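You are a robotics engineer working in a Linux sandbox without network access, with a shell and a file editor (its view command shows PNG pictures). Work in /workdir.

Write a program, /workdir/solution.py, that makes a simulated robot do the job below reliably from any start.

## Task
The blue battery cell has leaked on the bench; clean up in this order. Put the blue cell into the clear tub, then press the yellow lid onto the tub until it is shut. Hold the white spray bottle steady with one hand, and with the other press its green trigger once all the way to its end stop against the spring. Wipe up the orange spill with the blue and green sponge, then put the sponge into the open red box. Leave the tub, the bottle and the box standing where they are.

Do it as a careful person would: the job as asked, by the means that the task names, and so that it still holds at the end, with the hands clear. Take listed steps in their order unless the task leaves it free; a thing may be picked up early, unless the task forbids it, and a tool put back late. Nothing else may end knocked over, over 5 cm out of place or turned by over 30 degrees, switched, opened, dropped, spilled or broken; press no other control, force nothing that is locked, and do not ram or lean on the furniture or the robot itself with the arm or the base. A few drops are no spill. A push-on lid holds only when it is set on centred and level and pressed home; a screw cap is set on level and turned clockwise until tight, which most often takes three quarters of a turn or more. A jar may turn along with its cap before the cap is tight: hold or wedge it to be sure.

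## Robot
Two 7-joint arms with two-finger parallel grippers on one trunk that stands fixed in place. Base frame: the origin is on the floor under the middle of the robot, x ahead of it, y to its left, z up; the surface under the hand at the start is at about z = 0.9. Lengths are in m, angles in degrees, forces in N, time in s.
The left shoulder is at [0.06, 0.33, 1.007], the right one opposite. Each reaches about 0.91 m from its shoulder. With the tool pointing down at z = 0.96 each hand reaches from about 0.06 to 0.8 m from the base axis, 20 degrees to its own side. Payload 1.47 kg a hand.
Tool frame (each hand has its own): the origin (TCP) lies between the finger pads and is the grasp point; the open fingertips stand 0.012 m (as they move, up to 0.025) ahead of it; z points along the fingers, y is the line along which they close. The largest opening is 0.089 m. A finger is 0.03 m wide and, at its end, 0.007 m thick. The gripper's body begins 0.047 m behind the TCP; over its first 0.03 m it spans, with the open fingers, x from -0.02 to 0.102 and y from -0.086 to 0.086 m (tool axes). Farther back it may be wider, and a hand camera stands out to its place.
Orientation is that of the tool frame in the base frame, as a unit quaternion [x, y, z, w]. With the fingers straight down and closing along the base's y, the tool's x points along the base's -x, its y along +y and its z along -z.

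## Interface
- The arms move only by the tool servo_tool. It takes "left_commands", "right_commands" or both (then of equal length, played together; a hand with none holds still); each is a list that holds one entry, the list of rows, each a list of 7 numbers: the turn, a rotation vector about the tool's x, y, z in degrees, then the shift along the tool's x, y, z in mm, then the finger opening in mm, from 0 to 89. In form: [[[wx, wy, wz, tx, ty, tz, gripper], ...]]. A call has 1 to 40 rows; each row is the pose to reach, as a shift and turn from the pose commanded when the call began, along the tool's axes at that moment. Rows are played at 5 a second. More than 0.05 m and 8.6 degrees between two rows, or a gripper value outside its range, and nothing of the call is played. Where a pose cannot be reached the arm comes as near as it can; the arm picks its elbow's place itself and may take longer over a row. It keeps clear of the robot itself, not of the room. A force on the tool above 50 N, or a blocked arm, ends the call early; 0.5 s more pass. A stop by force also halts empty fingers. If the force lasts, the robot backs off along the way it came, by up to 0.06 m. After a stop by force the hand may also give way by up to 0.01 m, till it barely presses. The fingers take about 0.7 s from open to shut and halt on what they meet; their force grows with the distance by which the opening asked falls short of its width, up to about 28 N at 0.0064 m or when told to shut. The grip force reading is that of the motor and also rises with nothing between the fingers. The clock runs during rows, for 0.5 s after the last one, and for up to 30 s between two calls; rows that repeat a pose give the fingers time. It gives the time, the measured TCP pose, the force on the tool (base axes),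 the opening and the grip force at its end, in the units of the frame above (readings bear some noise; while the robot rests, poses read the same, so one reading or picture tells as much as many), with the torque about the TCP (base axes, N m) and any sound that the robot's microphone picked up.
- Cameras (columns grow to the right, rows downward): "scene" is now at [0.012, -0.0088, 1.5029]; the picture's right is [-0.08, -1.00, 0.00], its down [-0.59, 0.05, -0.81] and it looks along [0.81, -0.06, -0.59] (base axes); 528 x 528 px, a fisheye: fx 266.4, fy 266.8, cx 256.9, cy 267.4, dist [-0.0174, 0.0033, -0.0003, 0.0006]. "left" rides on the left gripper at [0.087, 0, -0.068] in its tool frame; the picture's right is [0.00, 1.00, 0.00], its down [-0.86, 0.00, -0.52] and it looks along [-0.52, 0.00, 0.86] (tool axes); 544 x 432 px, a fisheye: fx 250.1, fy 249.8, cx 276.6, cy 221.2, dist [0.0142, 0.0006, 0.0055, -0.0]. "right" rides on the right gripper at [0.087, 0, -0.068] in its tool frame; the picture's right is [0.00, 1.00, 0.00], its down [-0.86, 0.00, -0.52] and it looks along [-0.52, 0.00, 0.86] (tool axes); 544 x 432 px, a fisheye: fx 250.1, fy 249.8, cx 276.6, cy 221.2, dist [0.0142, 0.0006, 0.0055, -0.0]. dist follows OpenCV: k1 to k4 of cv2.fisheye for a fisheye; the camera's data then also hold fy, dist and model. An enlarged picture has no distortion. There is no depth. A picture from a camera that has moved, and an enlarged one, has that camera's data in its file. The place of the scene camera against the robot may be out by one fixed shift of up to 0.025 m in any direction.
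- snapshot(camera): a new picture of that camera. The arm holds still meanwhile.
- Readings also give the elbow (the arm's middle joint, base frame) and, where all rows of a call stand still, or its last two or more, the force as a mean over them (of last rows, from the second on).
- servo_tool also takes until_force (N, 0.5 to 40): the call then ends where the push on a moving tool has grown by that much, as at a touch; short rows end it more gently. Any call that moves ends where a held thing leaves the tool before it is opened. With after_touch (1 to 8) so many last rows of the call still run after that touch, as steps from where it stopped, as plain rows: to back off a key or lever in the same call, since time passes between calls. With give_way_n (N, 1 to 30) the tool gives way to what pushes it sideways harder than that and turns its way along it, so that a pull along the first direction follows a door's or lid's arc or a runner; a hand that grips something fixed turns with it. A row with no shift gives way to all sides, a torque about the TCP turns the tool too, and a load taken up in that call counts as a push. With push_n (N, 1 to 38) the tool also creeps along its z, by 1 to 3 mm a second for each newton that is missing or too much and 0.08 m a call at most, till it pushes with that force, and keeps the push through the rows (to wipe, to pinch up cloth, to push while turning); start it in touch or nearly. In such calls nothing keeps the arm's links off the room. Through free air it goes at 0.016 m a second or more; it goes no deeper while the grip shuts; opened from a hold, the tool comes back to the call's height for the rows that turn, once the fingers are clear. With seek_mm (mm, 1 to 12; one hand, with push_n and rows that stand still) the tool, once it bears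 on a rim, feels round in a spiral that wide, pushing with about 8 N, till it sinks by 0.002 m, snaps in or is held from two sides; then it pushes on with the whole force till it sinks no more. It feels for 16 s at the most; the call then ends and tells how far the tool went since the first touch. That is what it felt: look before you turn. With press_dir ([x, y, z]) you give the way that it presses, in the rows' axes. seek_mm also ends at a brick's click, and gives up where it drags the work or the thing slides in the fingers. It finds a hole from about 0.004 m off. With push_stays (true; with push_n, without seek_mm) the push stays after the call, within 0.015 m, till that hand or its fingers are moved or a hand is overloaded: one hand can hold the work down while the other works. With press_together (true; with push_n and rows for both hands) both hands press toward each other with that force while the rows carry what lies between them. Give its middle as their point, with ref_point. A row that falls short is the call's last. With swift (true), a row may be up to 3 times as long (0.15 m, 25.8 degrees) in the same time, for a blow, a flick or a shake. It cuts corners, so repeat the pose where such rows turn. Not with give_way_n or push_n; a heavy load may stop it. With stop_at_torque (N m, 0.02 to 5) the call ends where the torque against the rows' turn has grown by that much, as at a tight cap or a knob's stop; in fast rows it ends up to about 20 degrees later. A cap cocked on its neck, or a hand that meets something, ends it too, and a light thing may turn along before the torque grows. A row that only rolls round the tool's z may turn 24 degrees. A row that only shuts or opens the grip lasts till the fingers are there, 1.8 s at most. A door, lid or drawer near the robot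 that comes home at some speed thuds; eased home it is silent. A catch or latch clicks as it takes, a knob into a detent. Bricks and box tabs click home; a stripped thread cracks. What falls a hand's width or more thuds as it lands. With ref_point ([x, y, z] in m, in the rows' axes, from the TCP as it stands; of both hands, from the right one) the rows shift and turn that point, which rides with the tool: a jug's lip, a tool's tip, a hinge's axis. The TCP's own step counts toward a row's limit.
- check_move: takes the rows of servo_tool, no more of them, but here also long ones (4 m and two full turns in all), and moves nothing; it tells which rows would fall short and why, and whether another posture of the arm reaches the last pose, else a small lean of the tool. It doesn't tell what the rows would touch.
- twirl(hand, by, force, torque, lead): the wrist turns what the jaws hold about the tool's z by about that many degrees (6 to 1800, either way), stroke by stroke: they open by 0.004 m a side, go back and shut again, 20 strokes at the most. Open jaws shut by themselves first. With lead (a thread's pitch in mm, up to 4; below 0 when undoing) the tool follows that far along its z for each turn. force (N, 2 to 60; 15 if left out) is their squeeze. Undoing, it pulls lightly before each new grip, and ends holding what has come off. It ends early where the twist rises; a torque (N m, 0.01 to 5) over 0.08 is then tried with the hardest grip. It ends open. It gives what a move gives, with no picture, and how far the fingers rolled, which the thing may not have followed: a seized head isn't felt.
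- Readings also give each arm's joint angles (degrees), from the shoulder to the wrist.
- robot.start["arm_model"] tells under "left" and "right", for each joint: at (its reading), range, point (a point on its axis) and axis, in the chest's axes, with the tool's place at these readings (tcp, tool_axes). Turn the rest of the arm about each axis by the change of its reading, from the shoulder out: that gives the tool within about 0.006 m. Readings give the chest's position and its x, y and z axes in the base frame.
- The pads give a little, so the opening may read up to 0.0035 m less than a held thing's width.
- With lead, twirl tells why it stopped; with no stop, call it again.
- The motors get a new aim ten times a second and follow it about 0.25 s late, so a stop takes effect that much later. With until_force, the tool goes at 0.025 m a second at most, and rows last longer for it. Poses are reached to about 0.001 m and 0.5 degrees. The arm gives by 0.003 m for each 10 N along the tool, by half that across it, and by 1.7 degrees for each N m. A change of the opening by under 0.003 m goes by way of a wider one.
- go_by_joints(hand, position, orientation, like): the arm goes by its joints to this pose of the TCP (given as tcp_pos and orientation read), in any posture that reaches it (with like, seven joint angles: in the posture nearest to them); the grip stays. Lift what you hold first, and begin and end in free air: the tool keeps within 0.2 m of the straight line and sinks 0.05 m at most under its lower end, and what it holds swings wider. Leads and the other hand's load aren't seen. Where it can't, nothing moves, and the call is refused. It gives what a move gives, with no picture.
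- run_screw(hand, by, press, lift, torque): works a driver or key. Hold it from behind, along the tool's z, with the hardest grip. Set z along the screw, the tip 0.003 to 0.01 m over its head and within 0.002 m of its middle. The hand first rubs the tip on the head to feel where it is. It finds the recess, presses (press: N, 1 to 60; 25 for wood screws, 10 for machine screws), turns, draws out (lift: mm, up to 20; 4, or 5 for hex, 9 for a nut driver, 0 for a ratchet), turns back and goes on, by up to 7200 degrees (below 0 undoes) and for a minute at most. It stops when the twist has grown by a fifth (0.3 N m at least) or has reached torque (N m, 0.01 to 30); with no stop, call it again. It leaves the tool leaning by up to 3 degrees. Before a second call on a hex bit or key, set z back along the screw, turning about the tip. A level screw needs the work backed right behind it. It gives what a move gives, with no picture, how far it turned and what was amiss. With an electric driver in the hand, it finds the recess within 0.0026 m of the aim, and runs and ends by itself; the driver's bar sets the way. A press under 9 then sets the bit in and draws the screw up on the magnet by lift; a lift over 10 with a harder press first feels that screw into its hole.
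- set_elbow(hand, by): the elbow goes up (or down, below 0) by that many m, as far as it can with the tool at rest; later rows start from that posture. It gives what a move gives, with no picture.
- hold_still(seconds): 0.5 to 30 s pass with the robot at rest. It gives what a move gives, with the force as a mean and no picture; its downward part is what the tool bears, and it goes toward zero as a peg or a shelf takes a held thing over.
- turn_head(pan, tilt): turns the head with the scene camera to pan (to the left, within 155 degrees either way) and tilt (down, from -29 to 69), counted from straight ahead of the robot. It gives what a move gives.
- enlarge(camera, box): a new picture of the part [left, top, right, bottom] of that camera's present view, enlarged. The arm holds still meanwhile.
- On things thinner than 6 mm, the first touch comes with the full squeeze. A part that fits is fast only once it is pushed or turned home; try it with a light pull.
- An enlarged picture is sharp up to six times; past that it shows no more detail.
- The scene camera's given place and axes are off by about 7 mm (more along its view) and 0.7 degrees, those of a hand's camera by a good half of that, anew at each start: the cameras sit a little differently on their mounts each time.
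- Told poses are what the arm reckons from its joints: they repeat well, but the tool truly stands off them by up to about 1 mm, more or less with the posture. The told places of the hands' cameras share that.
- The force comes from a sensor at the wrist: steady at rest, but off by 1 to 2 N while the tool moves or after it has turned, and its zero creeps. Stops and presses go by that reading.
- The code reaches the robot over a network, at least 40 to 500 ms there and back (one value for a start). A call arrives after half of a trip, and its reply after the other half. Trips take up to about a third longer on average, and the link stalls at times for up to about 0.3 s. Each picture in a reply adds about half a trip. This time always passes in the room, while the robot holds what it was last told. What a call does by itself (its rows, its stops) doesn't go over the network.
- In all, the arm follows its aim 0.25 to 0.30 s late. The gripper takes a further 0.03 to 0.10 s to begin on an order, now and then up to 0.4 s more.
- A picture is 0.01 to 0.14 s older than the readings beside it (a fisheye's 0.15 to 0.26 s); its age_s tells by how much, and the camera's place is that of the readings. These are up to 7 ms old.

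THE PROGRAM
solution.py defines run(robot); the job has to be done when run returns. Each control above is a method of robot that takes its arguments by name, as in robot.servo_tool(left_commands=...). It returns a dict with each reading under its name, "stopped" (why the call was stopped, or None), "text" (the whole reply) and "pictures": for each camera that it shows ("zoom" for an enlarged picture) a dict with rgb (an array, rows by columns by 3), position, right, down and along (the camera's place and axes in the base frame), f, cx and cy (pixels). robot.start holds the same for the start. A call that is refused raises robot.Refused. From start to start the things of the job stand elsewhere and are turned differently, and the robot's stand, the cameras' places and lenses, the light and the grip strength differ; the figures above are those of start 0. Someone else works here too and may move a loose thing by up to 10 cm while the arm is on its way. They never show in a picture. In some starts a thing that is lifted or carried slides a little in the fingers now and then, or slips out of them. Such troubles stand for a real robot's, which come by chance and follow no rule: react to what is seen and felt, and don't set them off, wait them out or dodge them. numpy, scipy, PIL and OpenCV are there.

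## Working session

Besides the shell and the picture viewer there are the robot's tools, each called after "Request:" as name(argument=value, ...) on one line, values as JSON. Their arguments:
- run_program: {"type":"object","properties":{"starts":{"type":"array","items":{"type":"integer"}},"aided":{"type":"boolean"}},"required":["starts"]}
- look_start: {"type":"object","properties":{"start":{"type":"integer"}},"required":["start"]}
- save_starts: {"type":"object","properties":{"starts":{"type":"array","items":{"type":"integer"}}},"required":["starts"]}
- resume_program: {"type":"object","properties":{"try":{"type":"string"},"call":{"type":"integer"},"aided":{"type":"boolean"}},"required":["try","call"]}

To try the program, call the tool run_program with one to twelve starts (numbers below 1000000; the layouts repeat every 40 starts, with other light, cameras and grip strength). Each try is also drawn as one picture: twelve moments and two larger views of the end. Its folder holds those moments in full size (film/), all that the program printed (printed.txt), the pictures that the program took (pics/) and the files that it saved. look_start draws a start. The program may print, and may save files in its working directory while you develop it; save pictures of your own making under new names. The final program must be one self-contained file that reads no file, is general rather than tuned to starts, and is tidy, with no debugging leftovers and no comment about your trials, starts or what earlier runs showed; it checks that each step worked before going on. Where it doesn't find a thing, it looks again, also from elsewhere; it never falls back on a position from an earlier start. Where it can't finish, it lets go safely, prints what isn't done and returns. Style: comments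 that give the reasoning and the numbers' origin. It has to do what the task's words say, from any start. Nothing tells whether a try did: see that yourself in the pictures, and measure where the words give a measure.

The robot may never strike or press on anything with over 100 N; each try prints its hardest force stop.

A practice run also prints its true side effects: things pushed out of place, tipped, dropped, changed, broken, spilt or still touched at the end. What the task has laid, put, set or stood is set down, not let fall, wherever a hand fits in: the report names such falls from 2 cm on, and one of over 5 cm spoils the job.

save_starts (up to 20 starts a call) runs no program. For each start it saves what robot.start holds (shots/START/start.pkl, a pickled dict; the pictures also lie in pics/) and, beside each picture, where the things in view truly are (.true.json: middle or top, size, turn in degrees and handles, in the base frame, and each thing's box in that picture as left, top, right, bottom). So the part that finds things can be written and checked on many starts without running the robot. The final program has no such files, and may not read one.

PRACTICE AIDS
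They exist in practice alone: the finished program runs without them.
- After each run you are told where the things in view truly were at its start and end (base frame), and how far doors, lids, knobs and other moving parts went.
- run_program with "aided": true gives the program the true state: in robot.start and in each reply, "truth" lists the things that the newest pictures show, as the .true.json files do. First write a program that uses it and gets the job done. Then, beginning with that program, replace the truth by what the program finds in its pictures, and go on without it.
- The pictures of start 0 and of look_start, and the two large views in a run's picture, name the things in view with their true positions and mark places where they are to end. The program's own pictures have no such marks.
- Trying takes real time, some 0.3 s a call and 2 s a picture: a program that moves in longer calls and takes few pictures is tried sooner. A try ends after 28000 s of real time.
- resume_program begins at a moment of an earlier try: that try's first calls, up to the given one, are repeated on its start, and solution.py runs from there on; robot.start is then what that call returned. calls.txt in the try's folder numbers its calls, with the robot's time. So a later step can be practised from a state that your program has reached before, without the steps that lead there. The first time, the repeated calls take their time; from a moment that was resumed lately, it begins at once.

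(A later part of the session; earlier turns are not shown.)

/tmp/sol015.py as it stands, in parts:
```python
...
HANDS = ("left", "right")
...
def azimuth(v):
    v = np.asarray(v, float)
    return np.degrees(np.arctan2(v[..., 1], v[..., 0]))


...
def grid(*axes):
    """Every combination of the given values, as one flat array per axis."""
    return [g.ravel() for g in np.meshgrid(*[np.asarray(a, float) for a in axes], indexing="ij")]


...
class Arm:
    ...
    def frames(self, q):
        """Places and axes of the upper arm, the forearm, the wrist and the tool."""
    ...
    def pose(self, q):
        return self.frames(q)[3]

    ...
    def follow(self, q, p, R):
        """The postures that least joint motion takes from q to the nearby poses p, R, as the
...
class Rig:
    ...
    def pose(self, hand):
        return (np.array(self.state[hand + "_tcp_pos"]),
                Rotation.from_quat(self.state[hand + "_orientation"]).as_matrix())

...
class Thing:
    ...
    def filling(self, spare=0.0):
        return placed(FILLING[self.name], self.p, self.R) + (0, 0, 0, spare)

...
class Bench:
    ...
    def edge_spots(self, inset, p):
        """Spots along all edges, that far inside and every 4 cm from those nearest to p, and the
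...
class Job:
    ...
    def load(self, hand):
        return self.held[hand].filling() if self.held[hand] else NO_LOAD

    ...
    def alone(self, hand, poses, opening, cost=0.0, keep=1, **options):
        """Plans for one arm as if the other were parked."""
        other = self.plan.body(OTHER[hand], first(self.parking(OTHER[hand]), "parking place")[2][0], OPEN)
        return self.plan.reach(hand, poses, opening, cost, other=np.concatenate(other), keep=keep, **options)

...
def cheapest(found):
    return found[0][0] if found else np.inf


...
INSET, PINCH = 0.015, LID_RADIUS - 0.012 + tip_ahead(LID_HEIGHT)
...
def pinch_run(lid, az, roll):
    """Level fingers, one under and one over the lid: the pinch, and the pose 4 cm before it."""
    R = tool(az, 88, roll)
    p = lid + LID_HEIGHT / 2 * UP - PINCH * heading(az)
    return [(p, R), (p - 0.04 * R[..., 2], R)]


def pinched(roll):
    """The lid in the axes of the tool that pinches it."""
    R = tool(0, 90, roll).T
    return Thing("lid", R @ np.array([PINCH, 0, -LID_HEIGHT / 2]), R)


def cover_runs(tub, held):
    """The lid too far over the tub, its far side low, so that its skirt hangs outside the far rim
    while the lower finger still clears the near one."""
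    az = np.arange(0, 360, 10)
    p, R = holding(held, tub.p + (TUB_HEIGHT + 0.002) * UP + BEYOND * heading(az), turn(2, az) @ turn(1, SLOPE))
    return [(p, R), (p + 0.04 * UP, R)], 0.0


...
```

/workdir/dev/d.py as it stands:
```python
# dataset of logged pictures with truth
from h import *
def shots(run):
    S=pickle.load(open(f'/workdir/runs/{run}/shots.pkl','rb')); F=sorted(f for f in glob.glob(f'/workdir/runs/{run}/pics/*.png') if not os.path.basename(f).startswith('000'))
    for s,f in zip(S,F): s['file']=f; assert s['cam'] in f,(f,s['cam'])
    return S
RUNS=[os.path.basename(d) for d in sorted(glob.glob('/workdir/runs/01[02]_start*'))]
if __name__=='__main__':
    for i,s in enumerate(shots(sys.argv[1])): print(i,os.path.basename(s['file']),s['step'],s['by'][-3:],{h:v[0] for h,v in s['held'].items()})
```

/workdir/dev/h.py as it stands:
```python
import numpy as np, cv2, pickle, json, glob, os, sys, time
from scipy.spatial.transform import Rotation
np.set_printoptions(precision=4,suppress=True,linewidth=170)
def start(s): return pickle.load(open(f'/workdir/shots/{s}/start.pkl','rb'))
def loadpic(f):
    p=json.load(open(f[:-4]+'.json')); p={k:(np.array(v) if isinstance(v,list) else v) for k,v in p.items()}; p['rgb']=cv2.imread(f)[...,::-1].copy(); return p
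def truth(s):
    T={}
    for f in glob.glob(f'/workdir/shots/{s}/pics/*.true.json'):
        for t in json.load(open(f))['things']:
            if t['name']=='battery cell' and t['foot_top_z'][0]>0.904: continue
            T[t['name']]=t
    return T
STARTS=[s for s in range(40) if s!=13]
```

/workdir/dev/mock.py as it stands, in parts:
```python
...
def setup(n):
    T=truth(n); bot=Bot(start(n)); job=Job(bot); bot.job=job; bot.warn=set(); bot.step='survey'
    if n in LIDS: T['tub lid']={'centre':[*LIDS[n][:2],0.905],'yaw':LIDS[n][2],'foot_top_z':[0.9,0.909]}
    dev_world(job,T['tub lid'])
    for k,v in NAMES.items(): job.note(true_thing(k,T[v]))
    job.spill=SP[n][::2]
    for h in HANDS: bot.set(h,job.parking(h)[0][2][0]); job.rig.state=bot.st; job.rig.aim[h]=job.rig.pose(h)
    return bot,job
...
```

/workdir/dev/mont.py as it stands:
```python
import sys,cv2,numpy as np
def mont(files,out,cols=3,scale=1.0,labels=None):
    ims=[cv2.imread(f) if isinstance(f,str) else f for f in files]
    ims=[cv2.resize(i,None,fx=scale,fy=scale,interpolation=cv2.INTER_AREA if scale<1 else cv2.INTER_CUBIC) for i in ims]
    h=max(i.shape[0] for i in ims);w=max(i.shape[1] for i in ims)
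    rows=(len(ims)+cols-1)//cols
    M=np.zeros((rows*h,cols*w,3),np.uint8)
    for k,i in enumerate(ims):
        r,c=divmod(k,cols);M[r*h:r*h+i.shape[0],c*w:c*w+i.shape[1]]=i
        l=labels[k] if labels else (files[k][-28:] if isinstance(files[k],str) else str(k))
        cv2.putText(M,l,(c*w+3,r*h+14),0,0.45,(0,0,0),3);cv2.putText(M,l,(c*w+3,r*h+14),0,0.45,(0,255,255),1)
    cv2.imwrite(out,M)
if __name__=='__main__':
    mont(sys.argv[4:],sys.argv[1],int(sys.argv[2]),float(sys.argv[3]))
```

Request:
run_program(starts=[1,2,3,5,9,11,12,14], aided=true)

```text
start 1: the program ran to its end; ended at 424 s after 243 calls; force stops 0; side effects: pad was laid on the spill, not wiped over it; picture: runs/016_start1/film.png
truly, at the start (base frame, m): battery cell middle [0.43, 0.075, 0.932], turned 102.0 degrees; sample tub middle [0.614, 0.265, 0.941], turned -109.0 degrees; spray bottle middle [0.485, -0.258, 1.035], turned -28.0 degrees; spray bottle trigger middle [0.452, -0.241, 1.125], turned to -0.0 degrees (shut 0.0, open 20.0); cleaning sponge middle [0.555, -0.15, 0.916]; reject box middle [0.793, 0.108, 0.93], turned 81.0 degrees; tub lid middle [0.42, 0.3, 0.905], turned -90.0 degrees
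truly, at the end (base frame, m): battery cell middle [0.43, 0.075, 0.932], turned 102.0 degrees; sample tub middle [0.614, 0.265, 0.941], turned -109.0 degrees; spray bottle middle [0.485, -0.258, 1.035], turned -28.0 degrees; spray bottle trigger middle [0.452, -0.241, 1.125], turned to -0.0 degrees (shut 0.0, open 20.0); cleaning sponge middle [0.555, -0.15, 0.916]; reject box middle [0.793, 0.108, 0.93], turned 81.0 degrees
truly, parts that move: spray bottle trigger turns from 0 (shut) to 20 (open) degrees: -0 at the start, -0 to -0 on the way, -0 at the end; reject box lid turns from 0 (shut) to 105 (open) degrees: 105 at the start, 105 to 105 on the way, 105 at the end; contact arm turns from 0 (shut) to 108 (open) degrees: 108 at the start, 108 to 108 on the way, 108 at the end; mode dial turns from -55 (shut) to 55 (open) degrees: -0 at the start, -0 to -0 on the way, -0 at the end; start button slides from 0 (shut) to 4 (open) mm: -0 at the start, -0 to -0 on the way, -0 at the end; analyser power switch turns from 9 (shut) to -9 (open) degrees: 9 at the start, 9 to 9 on the way, 9 at the end
241

start 2: the program ran to its end; ended at 425 s after 239 calls; force stops 0; side effects: pad was laid on the spill, not wiped over it; picture: runs/016_start2/film.png
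truly, at the start (base frame, m): battery cell middle [0.453, 0.161, 0.932], turned -11.0 degrees; sample tub middle [0.566, 0.295, 0.941], turned -142.0 degrees; spray bottle middle [0.523, -0.303, 1.035], turned -119.0 degrees; spray bottle trigger middle [0.541, -0.271, 1.125], turned to -0.0 degrees (shut 0.0, open 20.0); cleaning sponge middle [0.575, -0.115, 0.916]; reject box middle [0.899, 0.003, 0.93], turned -43.0 degrees; contact arm middle [0.726, -0.2, 1.075], turned to 108.0 degrees (shut 0.0, open 108.0); tub lid middle [0.37, 0.25, 0.905], turned -90.0 degrees; mode dial middle [0.66, -0.285, 0.962], turned to -0.0 degrees (shut -55.0, open 55.0)
truly, at the end (base frame, m): battery cell middle [0.453, 0.161, 0.932], turned -11.0 degrees; sample tub middle [0.566, 0.295, 0.941], turned -142.0 degrees; spray bottle middle [0.523, -0.303, 1.035], turned -119.0 degrees; spray bottle trigger middle [0.541, -0.271, 1.125], turned to -0.0 degrees (shut 0.0, open 20.0); cleaning sponge middle [0.575, -0.115, 0.916]; reject box middle [0.899, 0.003, 0.93], turned -43.0 degrees; tub lid middle [0.37, 0.25, 0.905], turned -90.0 degrees; air valve middle [0.652, 0.75, 0.954], turned to 0.0 degrees (shut 90.0, open 0.0)
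truly, parts that move: spray bottle trigger turns from 0 (shut) to 20 (open) degrees: -0 at the start, -0 to -0 on the way, -0 at the end; contact arm turns from 0 (shut) to 108 (open) degrees: 108 at the start, 108 to 108 on the way, 108 at the end; mode dial turns from -55 (shut) to 55 (open) degrees: -0 at the start, -0 to -0 on the way, -0 at the end; lift down button slides from 0 (shut) to 4 (open) mm: -0 at the start, -0 to -0 on the way, -0 at the end; air valve turns from 90 (shut) to 0 (open) degrees: 0 at the start, 0 to 0 on the way, 0 at the end; lift up button slides from 0 (shut) to 4 (open) mm: -0 at the start, -0 to -0 on the way, -0 at the end; emergency stop slides from 0 (shut) to 8 (open) mm: 0 at the start, 0 to 0 on the way, 0 at the end; station selector turns from -45 (shut) to 45 (open) degrees: 45 at the start, 45 to 45 on the way, 45 at the end
237

start 3: the program ran to its end; ended at 425 s after 259 calls; force stops 0; side effects: pad was laid on the spill, not wiped over it; picture: runs/016_start3/film.png
truly, at the start (base frame, m): battery cell middle [0.682, 0.079, 0.932], turned 126.0 degrees; sample tub middle [0.725, 0.321, 0.941], turned 115.0 degrees; spray bottle middle [0.603, -0.341, 1.035], turned -2.0 degrees; spray bottle trigger middle [0.567, -0.34, 1.125], turned to -0.0 degrees (shut 0.0, open 20.0); cleaning sponge middle [0.673, -0.253, 0.916]; reject box middle [0.886, -0.022, 0.93], turned 142.0 degrees; tub lid middle [0.52, 0.2, 0.905], turned -90.0 degrees
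truly, at the end (base frame, m): battery cell middle [0.682, 0.079, 0.932], turned 126.0 degrees; sample tub middle [0.725, 0.321, 0.941], turned 115.0 degrees; spray bottle middle [0.603, -0.341, 1.035], turned -2.0 degrees; spray bottle trigger middle [0.567, -0.34, 1.125], turned to -0.0 degrees (shut 0.0, open 20.0); cleaning sponge middle [0.673, -0.253, 0.916]; reject box middle [0.886, -0.022, 0.93], turned 142.0 degrees; reject box lid middle [0.843, -0.077, 1.015], turned to 105.0 degrees (shut 0.0, open 105.0)
truly, parts that move: spray bottle trigger turns from 0 (shut) to 20 (open) degrees: -0 at the start, -0 to -0 on the way, -0 at the end; reject box lid turns from 0 (shut) to 105 (open) degrees: 105 at the start, 105 to 105 on the way, 105 at the end; contact arm turns from 0 (shut) to 108 (open) degrees: 108 at the start, 108 to 108 on the way, 108 at the end; air valve turns from 90 (shut) to 0 (open) degrees: 0 at the start, 0 to 0 on the way, 0 at the end
257

start 5: the program ran to its end; ended at 427 s after 262 calls; force stops 0; side effects: pad was laid on the spill, not wiped over it; picture: runs/016_start5/film.png
truly, at the start (base frame, m): battery cell middle [0.437, 0.22, 0.932], turned 27.0 degrees; sample tub middle [0.646, 0.462, 0.941], turned 141.0 degrees; spray bottle middle [0.373, -0.206, 1.035], turned -168.0 degrees; spray bottle trigger middle [0.409, -0.198, 1.125], turned to -0.0 degrees (shut 0.0, open 20.0); cleaning sponge middle [0.607, 0.118, 0.916]; reject box middle [0.814, 0.129, 0.93], turned 86.0 degrees; tub lid middle [0.42, 0.3, 0.905], turned -90.0 degrees; reject box lid middle [0.744, 0.134, 1.015], turned to 105.0 degrees (shut 0.0, open 105.0); contact arm middle [0.776, -0.15, 1.075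], turned to 108.0 degrees (shut 0.0, open 108.0); mode dial middle [0.71, -0.235, 0.962], turned to -0.0 degrees (shut -55.0, open 55.0)
truly, at the end (base frame, m): battery cell middle [0.437, 0.22, 0.932], turned 27.0 degrees; sample tub middle [0.646, 0.462, 0.941], turned 141.0 degrees; spray bottle middle [0.373, -0.206, 1.035], turned -168.0 degrees; spray bottle trigger middle [0.409, -0.198, 1.125], turned to -0.0 degrees (shut 0.0, open 20.0); cleaning sponge middle [0.607, 0.118, 0.916]; reject box middle [0.814, 0.129, 0.93], turned 86.0 degrees; tub lid middle [0.42, 0.3, 0.905], turned -90.0 degrees; reject box lid middle [0.744, 0.134, 1.015], turned to 105.0 degrees (shut 0.0, open 105.0)
truly, parts that move: spray bottle trigger turns from 0 (shut) to 20 (open) degrees: -0 at the start, -0 to -0 on the way, -0 at the end; reject box lid turns from 0 (shut) to 105 (open) degrees: 105 at the start, 105 to 105 on the way, 105 at the end; contact arm turns from 0 (shut) to 108 (open) degrees: 108 at the start, 108 to 108 on the way, 108 at the end; mode dial turns from -55 (shut) to 55 (open) degrees: -0 at the start, -0 to -0 on the way, -0 at the end; upper bench drawer slides from 0 (shut) to 290 (open) mm: 0 at the start, 0 to 0 on the way, 0 at the end; lift down button slides from 0 (shut) to 4 (open) mm: -0 at the start, -0 to -0 on the way, -0 at the end; emergency stop slides from 0 (shut) to 8 (open) mm: 0 at the start, 0 to 0 on the way, 0 at the end; lift up button slides from 0 (shut) to 4 (open) mm: -0 at the start, -0 to -0 on the way, -0 at the end
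260

start 9: the program ran to its end; ended at 423 s after 263 calls; force stops 0; side effects: pad was laid on the spill, not wiped over it; picture: runs/016_start9/film.png
truly, at the start (base frame, m): battery cell middle [0.548, 0.186, 0.932], turned -174.0 degrees; sample tub middle [0.665, 0.376, 0.941], turned 125.0 degrees; spray bottle middle [0.521, -0.428, 1.035], turned -14.0 degrees; spray bottle trigger middle [0.486, -0.419, 1.125], turned to -0.0 degrees (shut 0.0, open 20.0); cleaning sponge middle [0.468, -0.184, 0.916]; reject box middle [0.693, 0.072, 0.93], turned -170.0 degrees; tub lid middle [0.47, 0.25, 0.905], turned -90.0 degrees
truly, at the end (base frame, m): battery cell middle [0.548, 0.186, 0.932], turned -174.0 degrees; sample tub middle [0.665, 0.376, 0.941], turned 125.0 degrees; spray bottle middle [0.521, -0.428, 1.035], turned -14.0 degrees; spray bottle trigger middle [0.486, -0.419, 1.125], turned to -0.0 degrees (shut 0.0, open 20.0); cleaning sponge middle [0.468, -0.184, 0.916]; reject box middle [0.693, 0.072, 0.93], turned -170.0 degrees; tub lid middle [0.47, 0.25, 0.905], turned -90.0 degrees
truly, parts that move: spray bottle trigger turns from 0 (shut) to 20 (open) degrees: -0 at the start, -0 to -0 on the way, -0 at the end; upper bench drawer slides from 0 (shut) to 290 (open) mm: 0 at the start, 0 to 0 on the way, 0 at the end; reject box lid turns from 0 (shut) to 105 (open) degrees: 105 at the start, 105 to 105 on the way, 105 at the end; air valve turns from 90 (shut) to 0 (open) degrees: 0 at the start, 0 to 0 on the way, 0 at the end; lift down button slides from 0 (shut) to 4 (open) mm: -0 at the start, -0 to -0 on the way, -0 at the end; lift up button slides from 0 (shut) to 4 (open) mm: -0 at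 the start, -0 to -0 on the way, -0 at the end; contact arm turns from 0 (shut) to 108 (open) degrees: 108 at the start, 108 to 108 on the way, 108 at the end; mode dial turns from -55 (shut) to 55 (open) degrees: -0 at the start, -0 to -0 on the way, -0 at the end
261

start 11: the program ran to its end; ended at 427 s after 231 calls; force stops 0; side effects: pad was laid on the spill, not wiped over it; picture: runs/016_start11/film.png
truly, at the start (base frame, m): battery cell middle [0.526, 0.086, 0.932], turned 13.0 degrees; sample tub middle [0.729, 0.196, 0.941], turned -172.0 degrees; spray bottle middle [0.476, -0.338, 1.035], turned -22.0 degrees; spray bottle trigger middle [0.442, -0.325, 1.125], turned to -0.0 degrees (shut 0.0, open 20.0); cleaning sponge middle [0.63, 0.075, 0.916]; reject box middle [0.906, -0.022, 0.93], turned -88.0 degrees; tub lid middle [0.47, 0.25, 0.905], turned -90.0 degrees
truly, at the end (base frame, m): battery cell middle [0.526, 0.086, 0.932], turned 13.0 degrees; sample tub middle [0.729, 0.196, 0.941], turned -172.0 degrees; spray bottle middle [0.476, -0.338, 1.035], turned -22.0 degrees; spray bottle trigger middle [0.442, -0.325, 1.125], turned to -0.0 degrees (shut 0.0, open 20.0); cleaning sponge middle [0.63, 0.075, 0.916]; reject box middle [0.906, -0.022, 0.93], turned -88.0 degrees
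truly, parts that move: spray bottle trigger turns from 0 (shut) to 20 (open) degrees: -0 at the start, -0 to -0 on the way, -0 at the end; upper bench drawer slides from 0 (shut) to 290 (open) mm: 0 at the start, 0 to 0 on the way, 0 at the end; contact arm turns from 0 (shut) to 108 (open) degrees: 108 at the start, 108 to 108 on the way, 108 at the end; reject box lid turns from 0 (shut) to 105 (open) degrees: 105 at the start, 105 to 105 on the way, 105 at the end; mode dial turns from -55 (shut) to 55 (open) degrees: -0 at the start, -0 to -0 on the way, -0 at the end; start button slides from 0 (shut) to 4 (open) mm: -0 at the start, -0 to -0 on the way, -0 at the end; analyser power switch turns from 9 (shut) to -9 (open) degrees: 9 at the start, 9 to 9 on the way, 9 at the end
229

start 12: the program ran to its end; ended at 421 s after 283 calls; force stops 0; side effects: pad was laid on the spill, not wiped over it; picture: runs/016_start12/film.png
truly, at the start (base frame, m): battery cell middle [0.655, -0.031, 0.932], turned -129.0 degrees; sample tub middle [0.563, 0.439, 0.941], turned 130.0 degrees; spray bottle middle [0.394, -0.125, 1.035], turned -70.0 degrees; spray bottle trigger middle [0.382, -0.09, 1.125], turned to -0.0 degrees (shut 0.0, open 20.0); cleaning sponge middle [0.644, 0.054, 0.916]; reject box middle [0.832, -0.073, 0.93], turned 163.0 degrees; bench scale tare button middle [0.644, -0.545, 0.919], slid to -0.0 (shut 0.0, open 0.002); tub lid middle [0.47, 0.25, 0.905], turned -90.0 degrees; bench scale middle [0.73, -0.49, 0.909], turned -90.0 degrees; start button middle [0.75, -0.353, 0.955], slid to -0.0 (shut 0.0, open 0.004)
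truly, at the end (base frame, m): battery cell middle [0.655, -0.031, 0.932], turned -129.0 degrees; sample tub middle [0.563, 0.439, 0.941], turned 130.0 degrees; spray bottle middle [0.394, -0.125, 1.035], turned -70.0 degrees; spray bottle trigger middle [0.382, -0.09, 1.125], turned to -0.0 degrees (shut 0.0, open 20.0); cleaning sponge middle [0.644, 0.054, 0.916]; reject box middle [0.832, -0.073, 0.93], turned 163.0 degrees; contact arm middle [0.826, -0.2, 1.075], turned to 108.0 degrees (shut 0.0, open 108.0); reject box lid middle [0.811, -0.14, 1.015], turned to 105.0 degrees (shut 0.0, open 105.0)
truly, parts that move: spray bottle trigger turns from 0 (shut) to 20 (open) degrees: -0 at the start, -0 to -0 on the way, -0 at the end; bench scale tare button slides from 0 (shut) to 2 (open) mm: -0 at the start, -0 to -0 on the way, -0 at the end; start button slides from 0 (shut) to 4 (open) mm: -0 at the start, -0 to -0 on the way, -0 at the end; contact arm turns from 0 (shut) to 108 (open) degrees: 108 at the start, 108 to 108 on the way, 108 at the end; reject box lid turns from 0 (shut) to 105 (open) degrees: 105 at the start, 105 to 105 on the way, 105 at the end; air valve turns from 90 (shut) to 0 (open) degrees: 0 at the start, 0 to 0 on the way, 0 at the end; lift down button slides from 0 (shut) to 4 (open) mm: -0 at the start, -0 to -0 on the way, -0 at the end; emergency stop slides from 0 (shut) to 8 (open) mm: 0 at the start, 0 to 0 on the way, 0 at the end
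281

start 14: the program ran to its end; ended at 426 s after 266 calls; force stops 0; side effects: pad was laid on the spill, not wiped over it; picture: runs/016_start14/film.png
truly, at the start (base frame, m): battery cell middle [0.617, 0.179, 0.932], turned -66.0 degrees; sample tub middle [0.548, 0.417, 0.941], turned -123.0 degrees; spray bottle middle [0.493, -0.35, 1.035], turned -28.0 degrees; spray bottle trigger middle [0.46, -0.333, 1.125], turned to -0.0 degrees (shut 0.0, open 20.0); cleaning sponge middle [0.636, -0.241, 0.916]; reject box middle [0.789, -0.005, 0.93], turned -178.0 degrees; tub lid middle [0.47, 0.25, 0.905], turned -90.0 degrees
truly, at the end (base frame, m): battery cell middle [0.617, 0.179, 0.932], turned -66.0 degrees; sample tub middle [0.548, 0.417, 0.941], turned -123.0 degrees; spray bottle middle [0.493, -0.35, 1.035], turned -28.0 degrees; spray bottle trigger middle [0.46, -0.333, 1.125], turned to -0.0 degrees (shut 0.0, open 20.0); cleaning sponge middle [0.636, -0.241, 0.916]; reject box middle [0.789, -0.005, 0.93], turned -178.0 degrees
truly, parts that move: spray bottle trigger turns from 0 (shut) to 20 (open) degrees: -0 at the start, -0 to -0 on the way, -0 at the end; contact arm turns from 0 (shut) to 108 (open) degrees: 108 at the start, 108 to 108 on the way, 108 at the end; reject box lid turns from 0 (shut) to 105 (open) degrees: 105 at the start, 105 to 105 on the way, 105 at the end; mode dial turns from -55 (shut) to 55 (open) degrees: -0 at the start, -0 to -0 on the way, -0 at the end; start button slides from 0 (shut) to 4 (open) mm: -0 at the start, -0 to -0 on the way, -0 at the end; analyser power switch turns from 9 (shut) to -9 (open) degrees: 9 at the start, 9 to 9 on the way, 9 at the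 end; upper bench drawer slides from 0 (shut) to 290 (open) mm: 0 at the start, 0 to 0 on the way, 0 at the end
264
```

```bash
cd /workdir/dev; cat > k4.py <<'E'
from v import *
np.set_printoptions(precision=3,suppress=True,linewidth=200)
D=[d for f in sorted(glob.glob('/workdir/runs/016*/legs2.pkl')) for d in pickle.load(open(f,'rb'))]
arm=ARMS['left']
for tag in ('p50','p22','null','rows'):
    E=[d for d in D if d[0]==tag]; dev=np.array([np.abs(d[4]-d[3]).max() for d in E]); ok=np.array([d[1] for d in E])
    print(tag,len(E),'refused',(ok==0).sum(),'stopped',(ok==2).sum(),'dev pct',np.percentile(dev[ok==1],(50,90,97,99,100)).round(),'t',np.mean([d[5] for d in E]).round(1))
    if tag=='rows':
        e=[]
        for d in E:
            q=d[2]
            for w in np.linspace(d[2],d[3],7)[1:]: q=arm.follow(q,*arm.pose(w))[0]
            e.append(np.abs(q-d[4]).max())
        print('  follow err',np.percentile(e,(50,75,90,97,99,100)).round())
    else:
        for d in E:
            if np.abs(d[4]-d[3]).max()>14 or d[1]!=1: print('  ',d[1],*[np.array(x).round().astype(int) for x in d[2:5]],'%.0f'%np.abs(d[4]-d[3]).max())
E
python3 k4.py
```

```text
p50 356 refused 5 stopped 0 dev pct [  2.   6.  22. 120. 197.] t 1.8
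   1 [  6 -52 -37  99  10 114  19] [  0 -56 -50 111  35 120  66] [-20 -38 -48 108  42 134  49] 20
   1 [ 24 -77   1 148  36  57 113] [ 44 -86 -20 167  66  70  90] [114 -90 -32 143 174 -35 -36] 126
   0 [ 65 -45 -33 100  12  94 113] [ 85 -55 -63  96  51 122 126] [ 65 -45 -33 100  12  94 113] 39
   1 [ 38 -11  18  52 -94  59  45] [   3   -3   40   17 -128   72   71] [  18   -2   32   17 -135   73   70] 16
   1 [ 58 -49 -32 110 -17  83  40] [ 60 -68 -21 138 -35  60   6] [ -12  -32    4  110 -146  -63  126] 123
   1 [ 85 -58 -22 106 -42  78  22] [ 93 -57 -27 125 -56  43   5] [  -2  -25   12   93 -132  -54  111] 106
   0 [-90 -37 -19 116  46 146   0] [-129  -61  -41  159   38  142  -30] [-90 -37 -19 116  46 146   0] 42
   1 [ 28 -75  18 139 -24  84 -62] [ 50 -78  30 138 -16  91 -25] [ 74 -65  26 136 -30 101  -6] 25
   0 [ 10 -14   0  66 -59 104 -86] [   0    0   22   76  -95   58 -118] [ 10 -14   0  66 -59 104 -86] 46
   1 [  70  -46   20  103  -34  113 -134] [  97  -61   24  132  -51  104 -150] [   4   47  172  125  -69  160 -117] 148
   0 [-86  44 125  98   4  71 -59] [-134   73  147  114   37  109  -66] [-86  44 125  98   4  71 -59] 47
   1 [ -3 -22  22  82 -37  93 -18] [ 30 -53   4 118 -77 108  18] [ -13  -28   20   92  119  -86 -167] 197
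   0 [ 28 -68  24 158  85  53 -81] [  36  -79   47  170  108   39 -102] [ 28 -68  24 158  85  53 -81] 23
   1 [ 46 -72 -24 119 -70  87  42] [  75  -87  -27  126 -114   75   18] [ 20 -53 -34 124 -82  19  26] 55
   1 [ -10  -57  -61  128   20   81 -107] [ 26 -69 -49 102   1  75 -59] [-14 -28 -54  98  48  95 -93] 48
   1 [  3  21  25  37  14 121 -55] [ 31   1  19  52   3 125 -86] [ 16   1  34  52   2 125 -86] 15
   1 [-33  20 130  67 -24 125  40] [-61  45 138  92   1 106  29] [-97  28 147  91  21 112   7] 37
   1 [-42 -44  21  90 -38 104  42] [-39 -53  11 112 -51  70  66] [ 25 -48  -2 109 -88 111  78] 63
   1 [ -15    9   51   96   38   -4 -105] [ -16   25   57   82   33  -10 -150] [ -18   26   56   84   15  -11 -132] 18
   1 [ 50 -28  -3 101 -34  68 -77] [ 69 -36 -12 117 -69  52 -61] [ -47  -39   43   82 -144  -50   49] 117
p22 809 refused 1 stopped 0 dev pct [  2.   5.  10.  16. 139.] t 1.4
   1 [-60 -49 -17 117  44 134  90] [-43 -65 -34 130  45 123  90] [-84 -45 -21 125  48 150  62] 41
   1 [ 82 -50 -36 112 -97  61  20] [  98  -59  -46  121 -119   55    6] [  83  -46  -45  119 -113   40   14] 15
   1 [-28 -84  16 156  44  35 -76] [ -40 -104   13  171   69   37  -90] [  21  -79    9  155  119  -35 -155] 72
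   1 [ 58 -66 -26 114   4  70 -29] [ 51 -66 -35 114   9  74 -48] [ 29 -53 -34 113  30  81 -65] 22
   1 [ 78 -68 -17 120 -43  84 -13] [ 86 -83  -1 138 -57  79 -30] [  -2  -56   -2  113 -148  -60   74] 139
   1 [ 14  -4   4  62 -40  90 -43] [  1   1  20  61 -29  83 -22] [ 16   1   5  61 -28  83 -22] 14
   1 [ 13 -46  29 128 -20  24  17] [ 25 -67  12 142 -18  33  36] [ 47 -63   3 140 -47  43  56] 29
   0 [-26   8  90  32  61 148 -96] [ -22    3   89   29   65  146 -117] [-26   8  90  32  61 148 -96] 21
   1 [-100  -57   25   95    1   92  136] [-108  -73   21   92    6   88  137] [-84 -62  30  92 -18  91 156] 24
   1 [  17  -33  -58   90   13   57 -108] [   5  -44  -50  103   29   73 -126] [ -11  -32  -48  101   44   82 -136] 16
   1 [ 42  15  41  44 -24 115  10] [ 51  -2  22  54 -35 123  14] [ 37  -2  35  54 -34 122  14] 14
   1 [ 45 -28 -10 102 -58  87  83] [ 69 -29 -17 112 -81  73  86] [ 87 -33 -27 112 -88  83  86] 19
   1 [ -6 -21  -9 100  56  66 -21] [-12 -31 -31 113  71  55 -30] [-36 -26 -16 113  82  66 -33] 25
null 341 refused 0 stopped 0 dev pct [ 2.  6. 11. 18. 74.] t 1.2
   1 [111   0 -39  55  10  95 155] [ 87   0 -15  55  10  95 155] [111   0 -39  56  10  95 156] 24
   1 [ 22 -52  30 137 110  18  33] [  7 -61  35 139 110  32  42] [ 22 -52  30 137 110  18  33] 16
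   1 [-95 -90  24 128 122  86  83] [-108  -95   18  129  131   97   90] [-35 -55  33 124  89  28  69] 74
   1 [-11  -2  -6  74  28  98  83] [  9  -3 -24  74  27  98  84] [-11  -3  -6  74  28  98  83] 20
   1 [37 -2 12 75  5 92 11] [22 -3 25 75  6 92 10] [37 -2 12 75  5 92 11] 14
   1 [ 26 -81 -29 138 -58  31 -28] [ 44 -90 -26 136 -75  49 -19] [ 24 -80 -30 138 -56  30 -29] 19
rows 524 refused 0 stopped 0 dev pct [ 7. 17. 24. 28. 44.] t 2.2
  follow err [ 1.  1.  2.  4.  7. 82.]
```

```bash
cd /workdir/dev; cat > k5.py <<'E'
from v import *
np.set_printoptions(precision=3,suppress=True,linewidth=200)
D=[d for f in sorted(glob.glob('/workdir/runs/016*/legs2.pkl')) for d in pickle.load(open(f,'rb')) if d[0]!='rows']
arm=ARMS['left']
Q=np.array([d[3] for d in D]); Q0=np.array([d[2] for d in D]); Q1=np.array([d[4] for d in D]); ok=np.array([d[1] for d in D])
d=Q1-Q; dev=np.abs(d).max(1); sing=np.abs(Q[:,1])<8
F=arm.frames(Q); E=F[1][0]
im=np.full((500,1500,3),255,np.uint8)
for i in np.argsort(dev):
    c=(0,0,255) if dev[i]>40 else (0,160,255) if dev[i]>14 else (255,0,0) if dev[i]>8 else (190,190,190)
    if sing[i] and dev[i]>8: c=(0,200,0)
    if ok[i]==0: c=(255,0,255)
    r=2 if dev[i]<8 else 4
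    cv2.circle(im,(int(250-700*(E[i,1]-.33)),int(250-700*(E[i,0]-.06))),r,c,-1)
    cv2.circle(im,(int(750+1.4*Q[i,0]),int(250-2*Q[i,1])),r,c,-1)
    cv2.circle(im,(int(1250+1.4*Q[i,2]),int(250-2*Q[i,1])),r,c,-1)
cv2.imwrite('m.png',im)
for lo,hi in ((0.9,1.1),(1.1,1.15),(1.15,1.2),(1.2,1.25),(1.25,1.28),(1.28,1.4)):
    m=(E[:,2]>lo)&(E[:,2]<=hi)&~sing; print(lo,hi,m.sum(),(dev[m]>14).sum(),(dev[m]>40).sum())
E
python3 k5.py
```

```text
0.9 1.1 35 7 5
1.1 1.15 89 4 2
1.15 1.2 196 10 4
1.2 1.25 282 5 3
1.25 1.28 355 2 1
1.28 1.4 428 2 0
```

View /workdir/dev/m.png

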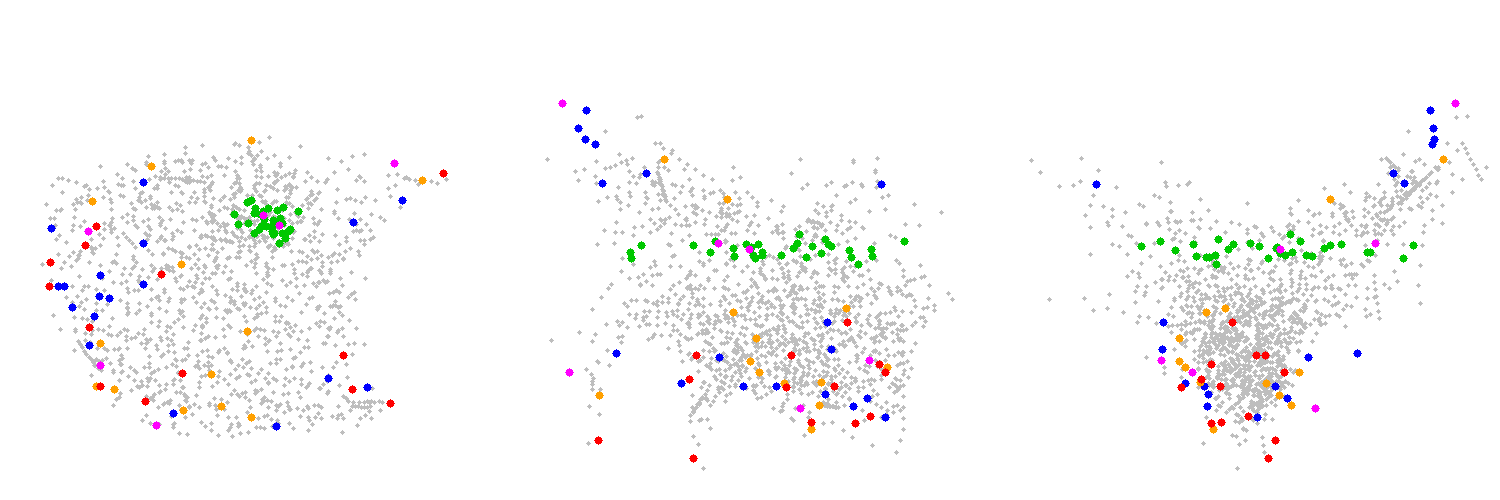

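```bash
cd /workdir
cd dev; cat ed.py; cat > u7.py <<'E'
from mock import *
np.set_printoptions(precision=3,suppress=True,linewidth=200)
for n in map(int,sys.argv[1:]):
    bot,job=setup(n); lid,tub=job.things['lid'].p,job.things['tub']
    print(n,{k:t.p[:2] for k,t in job.things.items()},job.bench.p,azimuth(job.bench.R[:,0]))
    spots,inward=job.bench.edge_spots(INSET,lid)
    for hand in HANDS:
        for side in (90,-90):
            held=pinched(side)
            cover=job.alone(hand,cover_runs(tub,held)[0],0.015,load=held.filling(),skip=('tub','lid'))
            index,slant=grid(range(len(spots)),np.arange(-45,46,15)); index=index.astype(int)
            f=job.alone(hand,pinch_run(spots[index],inward[index]+slant,side),0.03,4*np.linalg.norm(spots[index]-lid,axis=-1),skip=('lid',),keep=40)
            print(' ',hand,side,'cover %.1f'%cheapest(cover),[(tuple(spots[index[i]][:2].round(2).tolist()),int(slant[i]),round(float(c),1)) for c,i,_ in f[:4]],len(f))
E
python3 u7.py 20 29 25 36 0 21
```

```text
def sub(f,a,b):
    f=f if '/' in f else __import__('glob').glob(f'/workdir/src/{f}*')[0]
    s=open(f).read(); assert s.count(a)==1,(f,s.count(a),a); open(f,'w').write(s.replace(a,b))
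def between(f,a,z,b):
    """replace from marker a up to (not including) marker z"""
    f=f if '/' in f else __import__('glob').glob(f'/workdir/src/{f}*')[0]
    s=open(f).read(); i=s.index(a); j=s.index(z,i+1) if z else len(s); open(f,'w').write(s[:i]+b+s[j:])
20 {'cell': array([0.558, 0.06 ]), 'tub': array([0.599, 0.273]), 'lid': array([0.47, 0.25]), 'sponge': array([0.648, 0.057]), 'box': array([ 0.909, -0.051]), 'bottle': array([ 0.549, -0.326])} [0.75 0.1  0.9 ] 0.0
  left 90 cover 0.4 [((0.36, 0.41), -30, 1.3), ((0.36, 0.45), -30, 1.3), ((0.36, 0.45), -30, 1.4), ((0.36, 0.37), -30, 1.4)] 40
  left -90 cover 0.6 [((0.36, 0.41), -30, 1.5), ((0.36, 0.45), -30, 1.5), ((0.36, 0.45), -30, 1.6), ((0.36, 0.37), -30, 1.6)] 40
  right 90 cover 0.7 [((0.36, 0.33), 45, 1.7), ((0.36, 0.37), 45, 1.7), ((0.36, 0.17), 45, 1.8), ((0.36, 0.37), 45, 1.8)] 40
  right -90 cover 0.6 [((0.36, 0.33), 30, 1.2), ((0.36, 0.33), 30, 1.3), ((0.36, 0.05), 30, 1.8), ((0.36, 0.33), 30, 1.9)] 40
29 {'cell': array([0.429, 0.06 ]), 'tub': array([0.546, 0.322]), 'lid': array([0.42, 0.3 ]), 'sponge': array([ 0.584, -0.234]), 'box': array([0.669, 0.077]), 'bottle': array([ 0.454, -0.228])} [0.7  0.15 0.9 ] 0.0
  left 90 cover 0.5 [((0.31, 0.42), -30, 1.1), ((0.31, 0.38), -30, 1.1), ((0.31, 0.46), -30, 1.1), ((0.31, 0.46), -30, 1.2)] 40
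  left -90 cover 0.7 [((0.31, 0.42), -30, 1.3), ((0.31, 0.46), -30, 1.4), ((0.31, 0.46), -30, 1.4), ((0.31, 0.42), -30, 1.5)] 40
  right 90 cover 0.7 [((0.31, 0.14), 45, 2.5), ((0.31, 0.1), 45, 2.5), ((0.31, 0.14), 45, 2.5), ((0.31, 0.1), -15, 2.5)] 40
  right -90 cover 0.6 [((0.31, 0.1), -15, 2.4), ((0.31, 0.1), -15, 2.4), ((0.31, 0.02), 30, 2.5), ((0.31, -0.1), -45, 2.6)] 40
25 {'cell': array([0.379, 0.07 ]), 'tub': array([0.56 , 0.083]), 'lid': array([0.42, 0.2 ]), 'sponge': array([ 0.593, -0.257]), 'box': array([ 0.872, -0.049]), 'bottle': array([ 0.338, -0.461])} [0.7  0.05 0.9 ] 0.0
  left 90 cover 0.4 [((0.31, 0.4), -30, 1.4), ((0.31, 0.44), -30, 1.4), ((0.31, 0.36), -30, 1.5), ((0.31, 0.44), -30, 1.5)] 40
  left -90 cover 0.6 [((0.31, 0.44), -30, 1.7), ((0.31, 0.24), 15, 1.8), ((0.31, 0.44), -30, 1.8), ((0.31, 0.48), -30, 1.8)] 40
  right 90 cover 0.7 [((0.31, 0.12), 45, 2.0), ((0.31, 0.12), 45, 2.2), ((0.31, 0.04), 30, 2.2), ((0.31, 0.04), 30, 2.3)] 40
  right -90 cover 0.6 [((0.31, 0.04), 30, 2.0), ((0.31, 0.04), 30, 2.1), ((0.31, -0.08), -45, 2.2), ((0.31, -0.08), -45, 2.4)] 40
36 {'cell': array([ 0.461, -0.016]), 'tub': array([0.602, 0.374]), 'lid': array([0.42, 0.2 ]), 'sponge': array([ 0.596, -0.26 ]), 'box': array([ 0.858, -0.086]), 'bottle': array([ 0.388, -0.491])} [0.7  0.05 0.9 ] 0.0
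  left 90 cover 0.4 [((0.31, 0.4), -30, 1.4), ((0.31, 0.44), -30, 1.5), ((0.31, 0.36), -30, 1.5), ((0.31, 0.44), -30, 1.5)] 40
  left -90 cover 0.6 [((0.31, 0.44), -30, 1.7), ((0.31, 0.24), 15, 1.8), ((0.31, 0.44), -30, 1.8), ((0.31, 0.48), -30, 1.8)] 40
  right 90 cover 0.7 [((0.31, 0.12), 45, 2.0), ((0.31, 0.12), 45, 2.2), ((0.31, 0.04), 30, 2.2), ((0.31, 0.04), 30, 2.3)] 40
  right -90 cover 0.7 [((0.31, 0.04), 30, 2.0), ((0.31, 0.04), 30, 2.1), ((0.31, -0.08), -45, 2.2), ((0.31, -0.08), -45, 2.4)] 40
0 {'cell': array([0.779, 0.027]), 'tub': array([ 0.669, -0.295]), 'lid': array([ 0.88, -0.2 ]), 'sponge': array([0.704, 0.212]), 'box': array([0.345, 0.112]), 'bottle': array([0.82 , 0.266])} [ 0.6  -0.05  0.9 ] 180.0
  left 90 cover 1.0 [((0.22, 0.12), 0, 3.4), ((0.22, -0.12), 15, 3.5), ((0.22, 0.08), -15, 3.5), ((0.22, 0.08), -15, 3.6)] 40
  left -90 cover 1.3 [((0.22, -0.04), 30, 3.4), ((0.22, -0.08), 15, 3.5), ((0.22, -0.04), 30, 3.6), ((0.22, -0.08), 15, 3.6)] 40
  right 90 cover 0.6 [((0.22, -0.2), -15, 3.3), ((0.22, -0.2), -15, 3.4), ((0.22, -0.2), -15, 3.4), ((0.22, -0.2), -15, 3.4)] 40
  right -90 cover 0.5 [((0.22, -0.4), 30, 3.2), ((0.22, -0.12), 0, 3.2), ((0.22, -0.44), 15, 3.2), ((0.22, -0.44), 30, 3.2)] 40
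21 {'cell': array([ 0.637, -0.054]), 'tub': array([ 0.815, -0.433]), 'lid': array([ 0.83, -0.25]), 'sponge': array([0.599, 0.1  ]), 'box': array([0.294, 0.036]), 'bottle': array([0.729, 0.191])} [ 0.55 -0.1   0.9 ] 180.0
  left 90 cover inf [((0.16, -0.25), -15, 3.3), ((0.17, -0.09), 30, 3.4), ((0.17, -0.17), 0, 3.5), ((0.17, -0.09), 30, 3.5)] 40
  left -90 cover inf [((0.17, -0.09), 15, 3.3), ((0.17, -0.13), 0, 3.3), ((0.17, -0.09), 15, 3.3), ((0.17, -0.05), 30, 3.5)] 40
  right 90 cover 0.6 [((0.16, -0.25), -30, 3.3), ((0.16, -0.45), 30, 3.3), ((0.16, -0.49), 15, 3.3), ((0.16, -0.49), 15, 3.3)] 40
  right -90 cover 0.5 [((0.17, -0.13), 0, 3.0), ((0.17, -0.17), -15, 3.0), ((0.17, -0.13), 0, 3.1), ((0.17, -0.17), -15, 3.1)] 40
```

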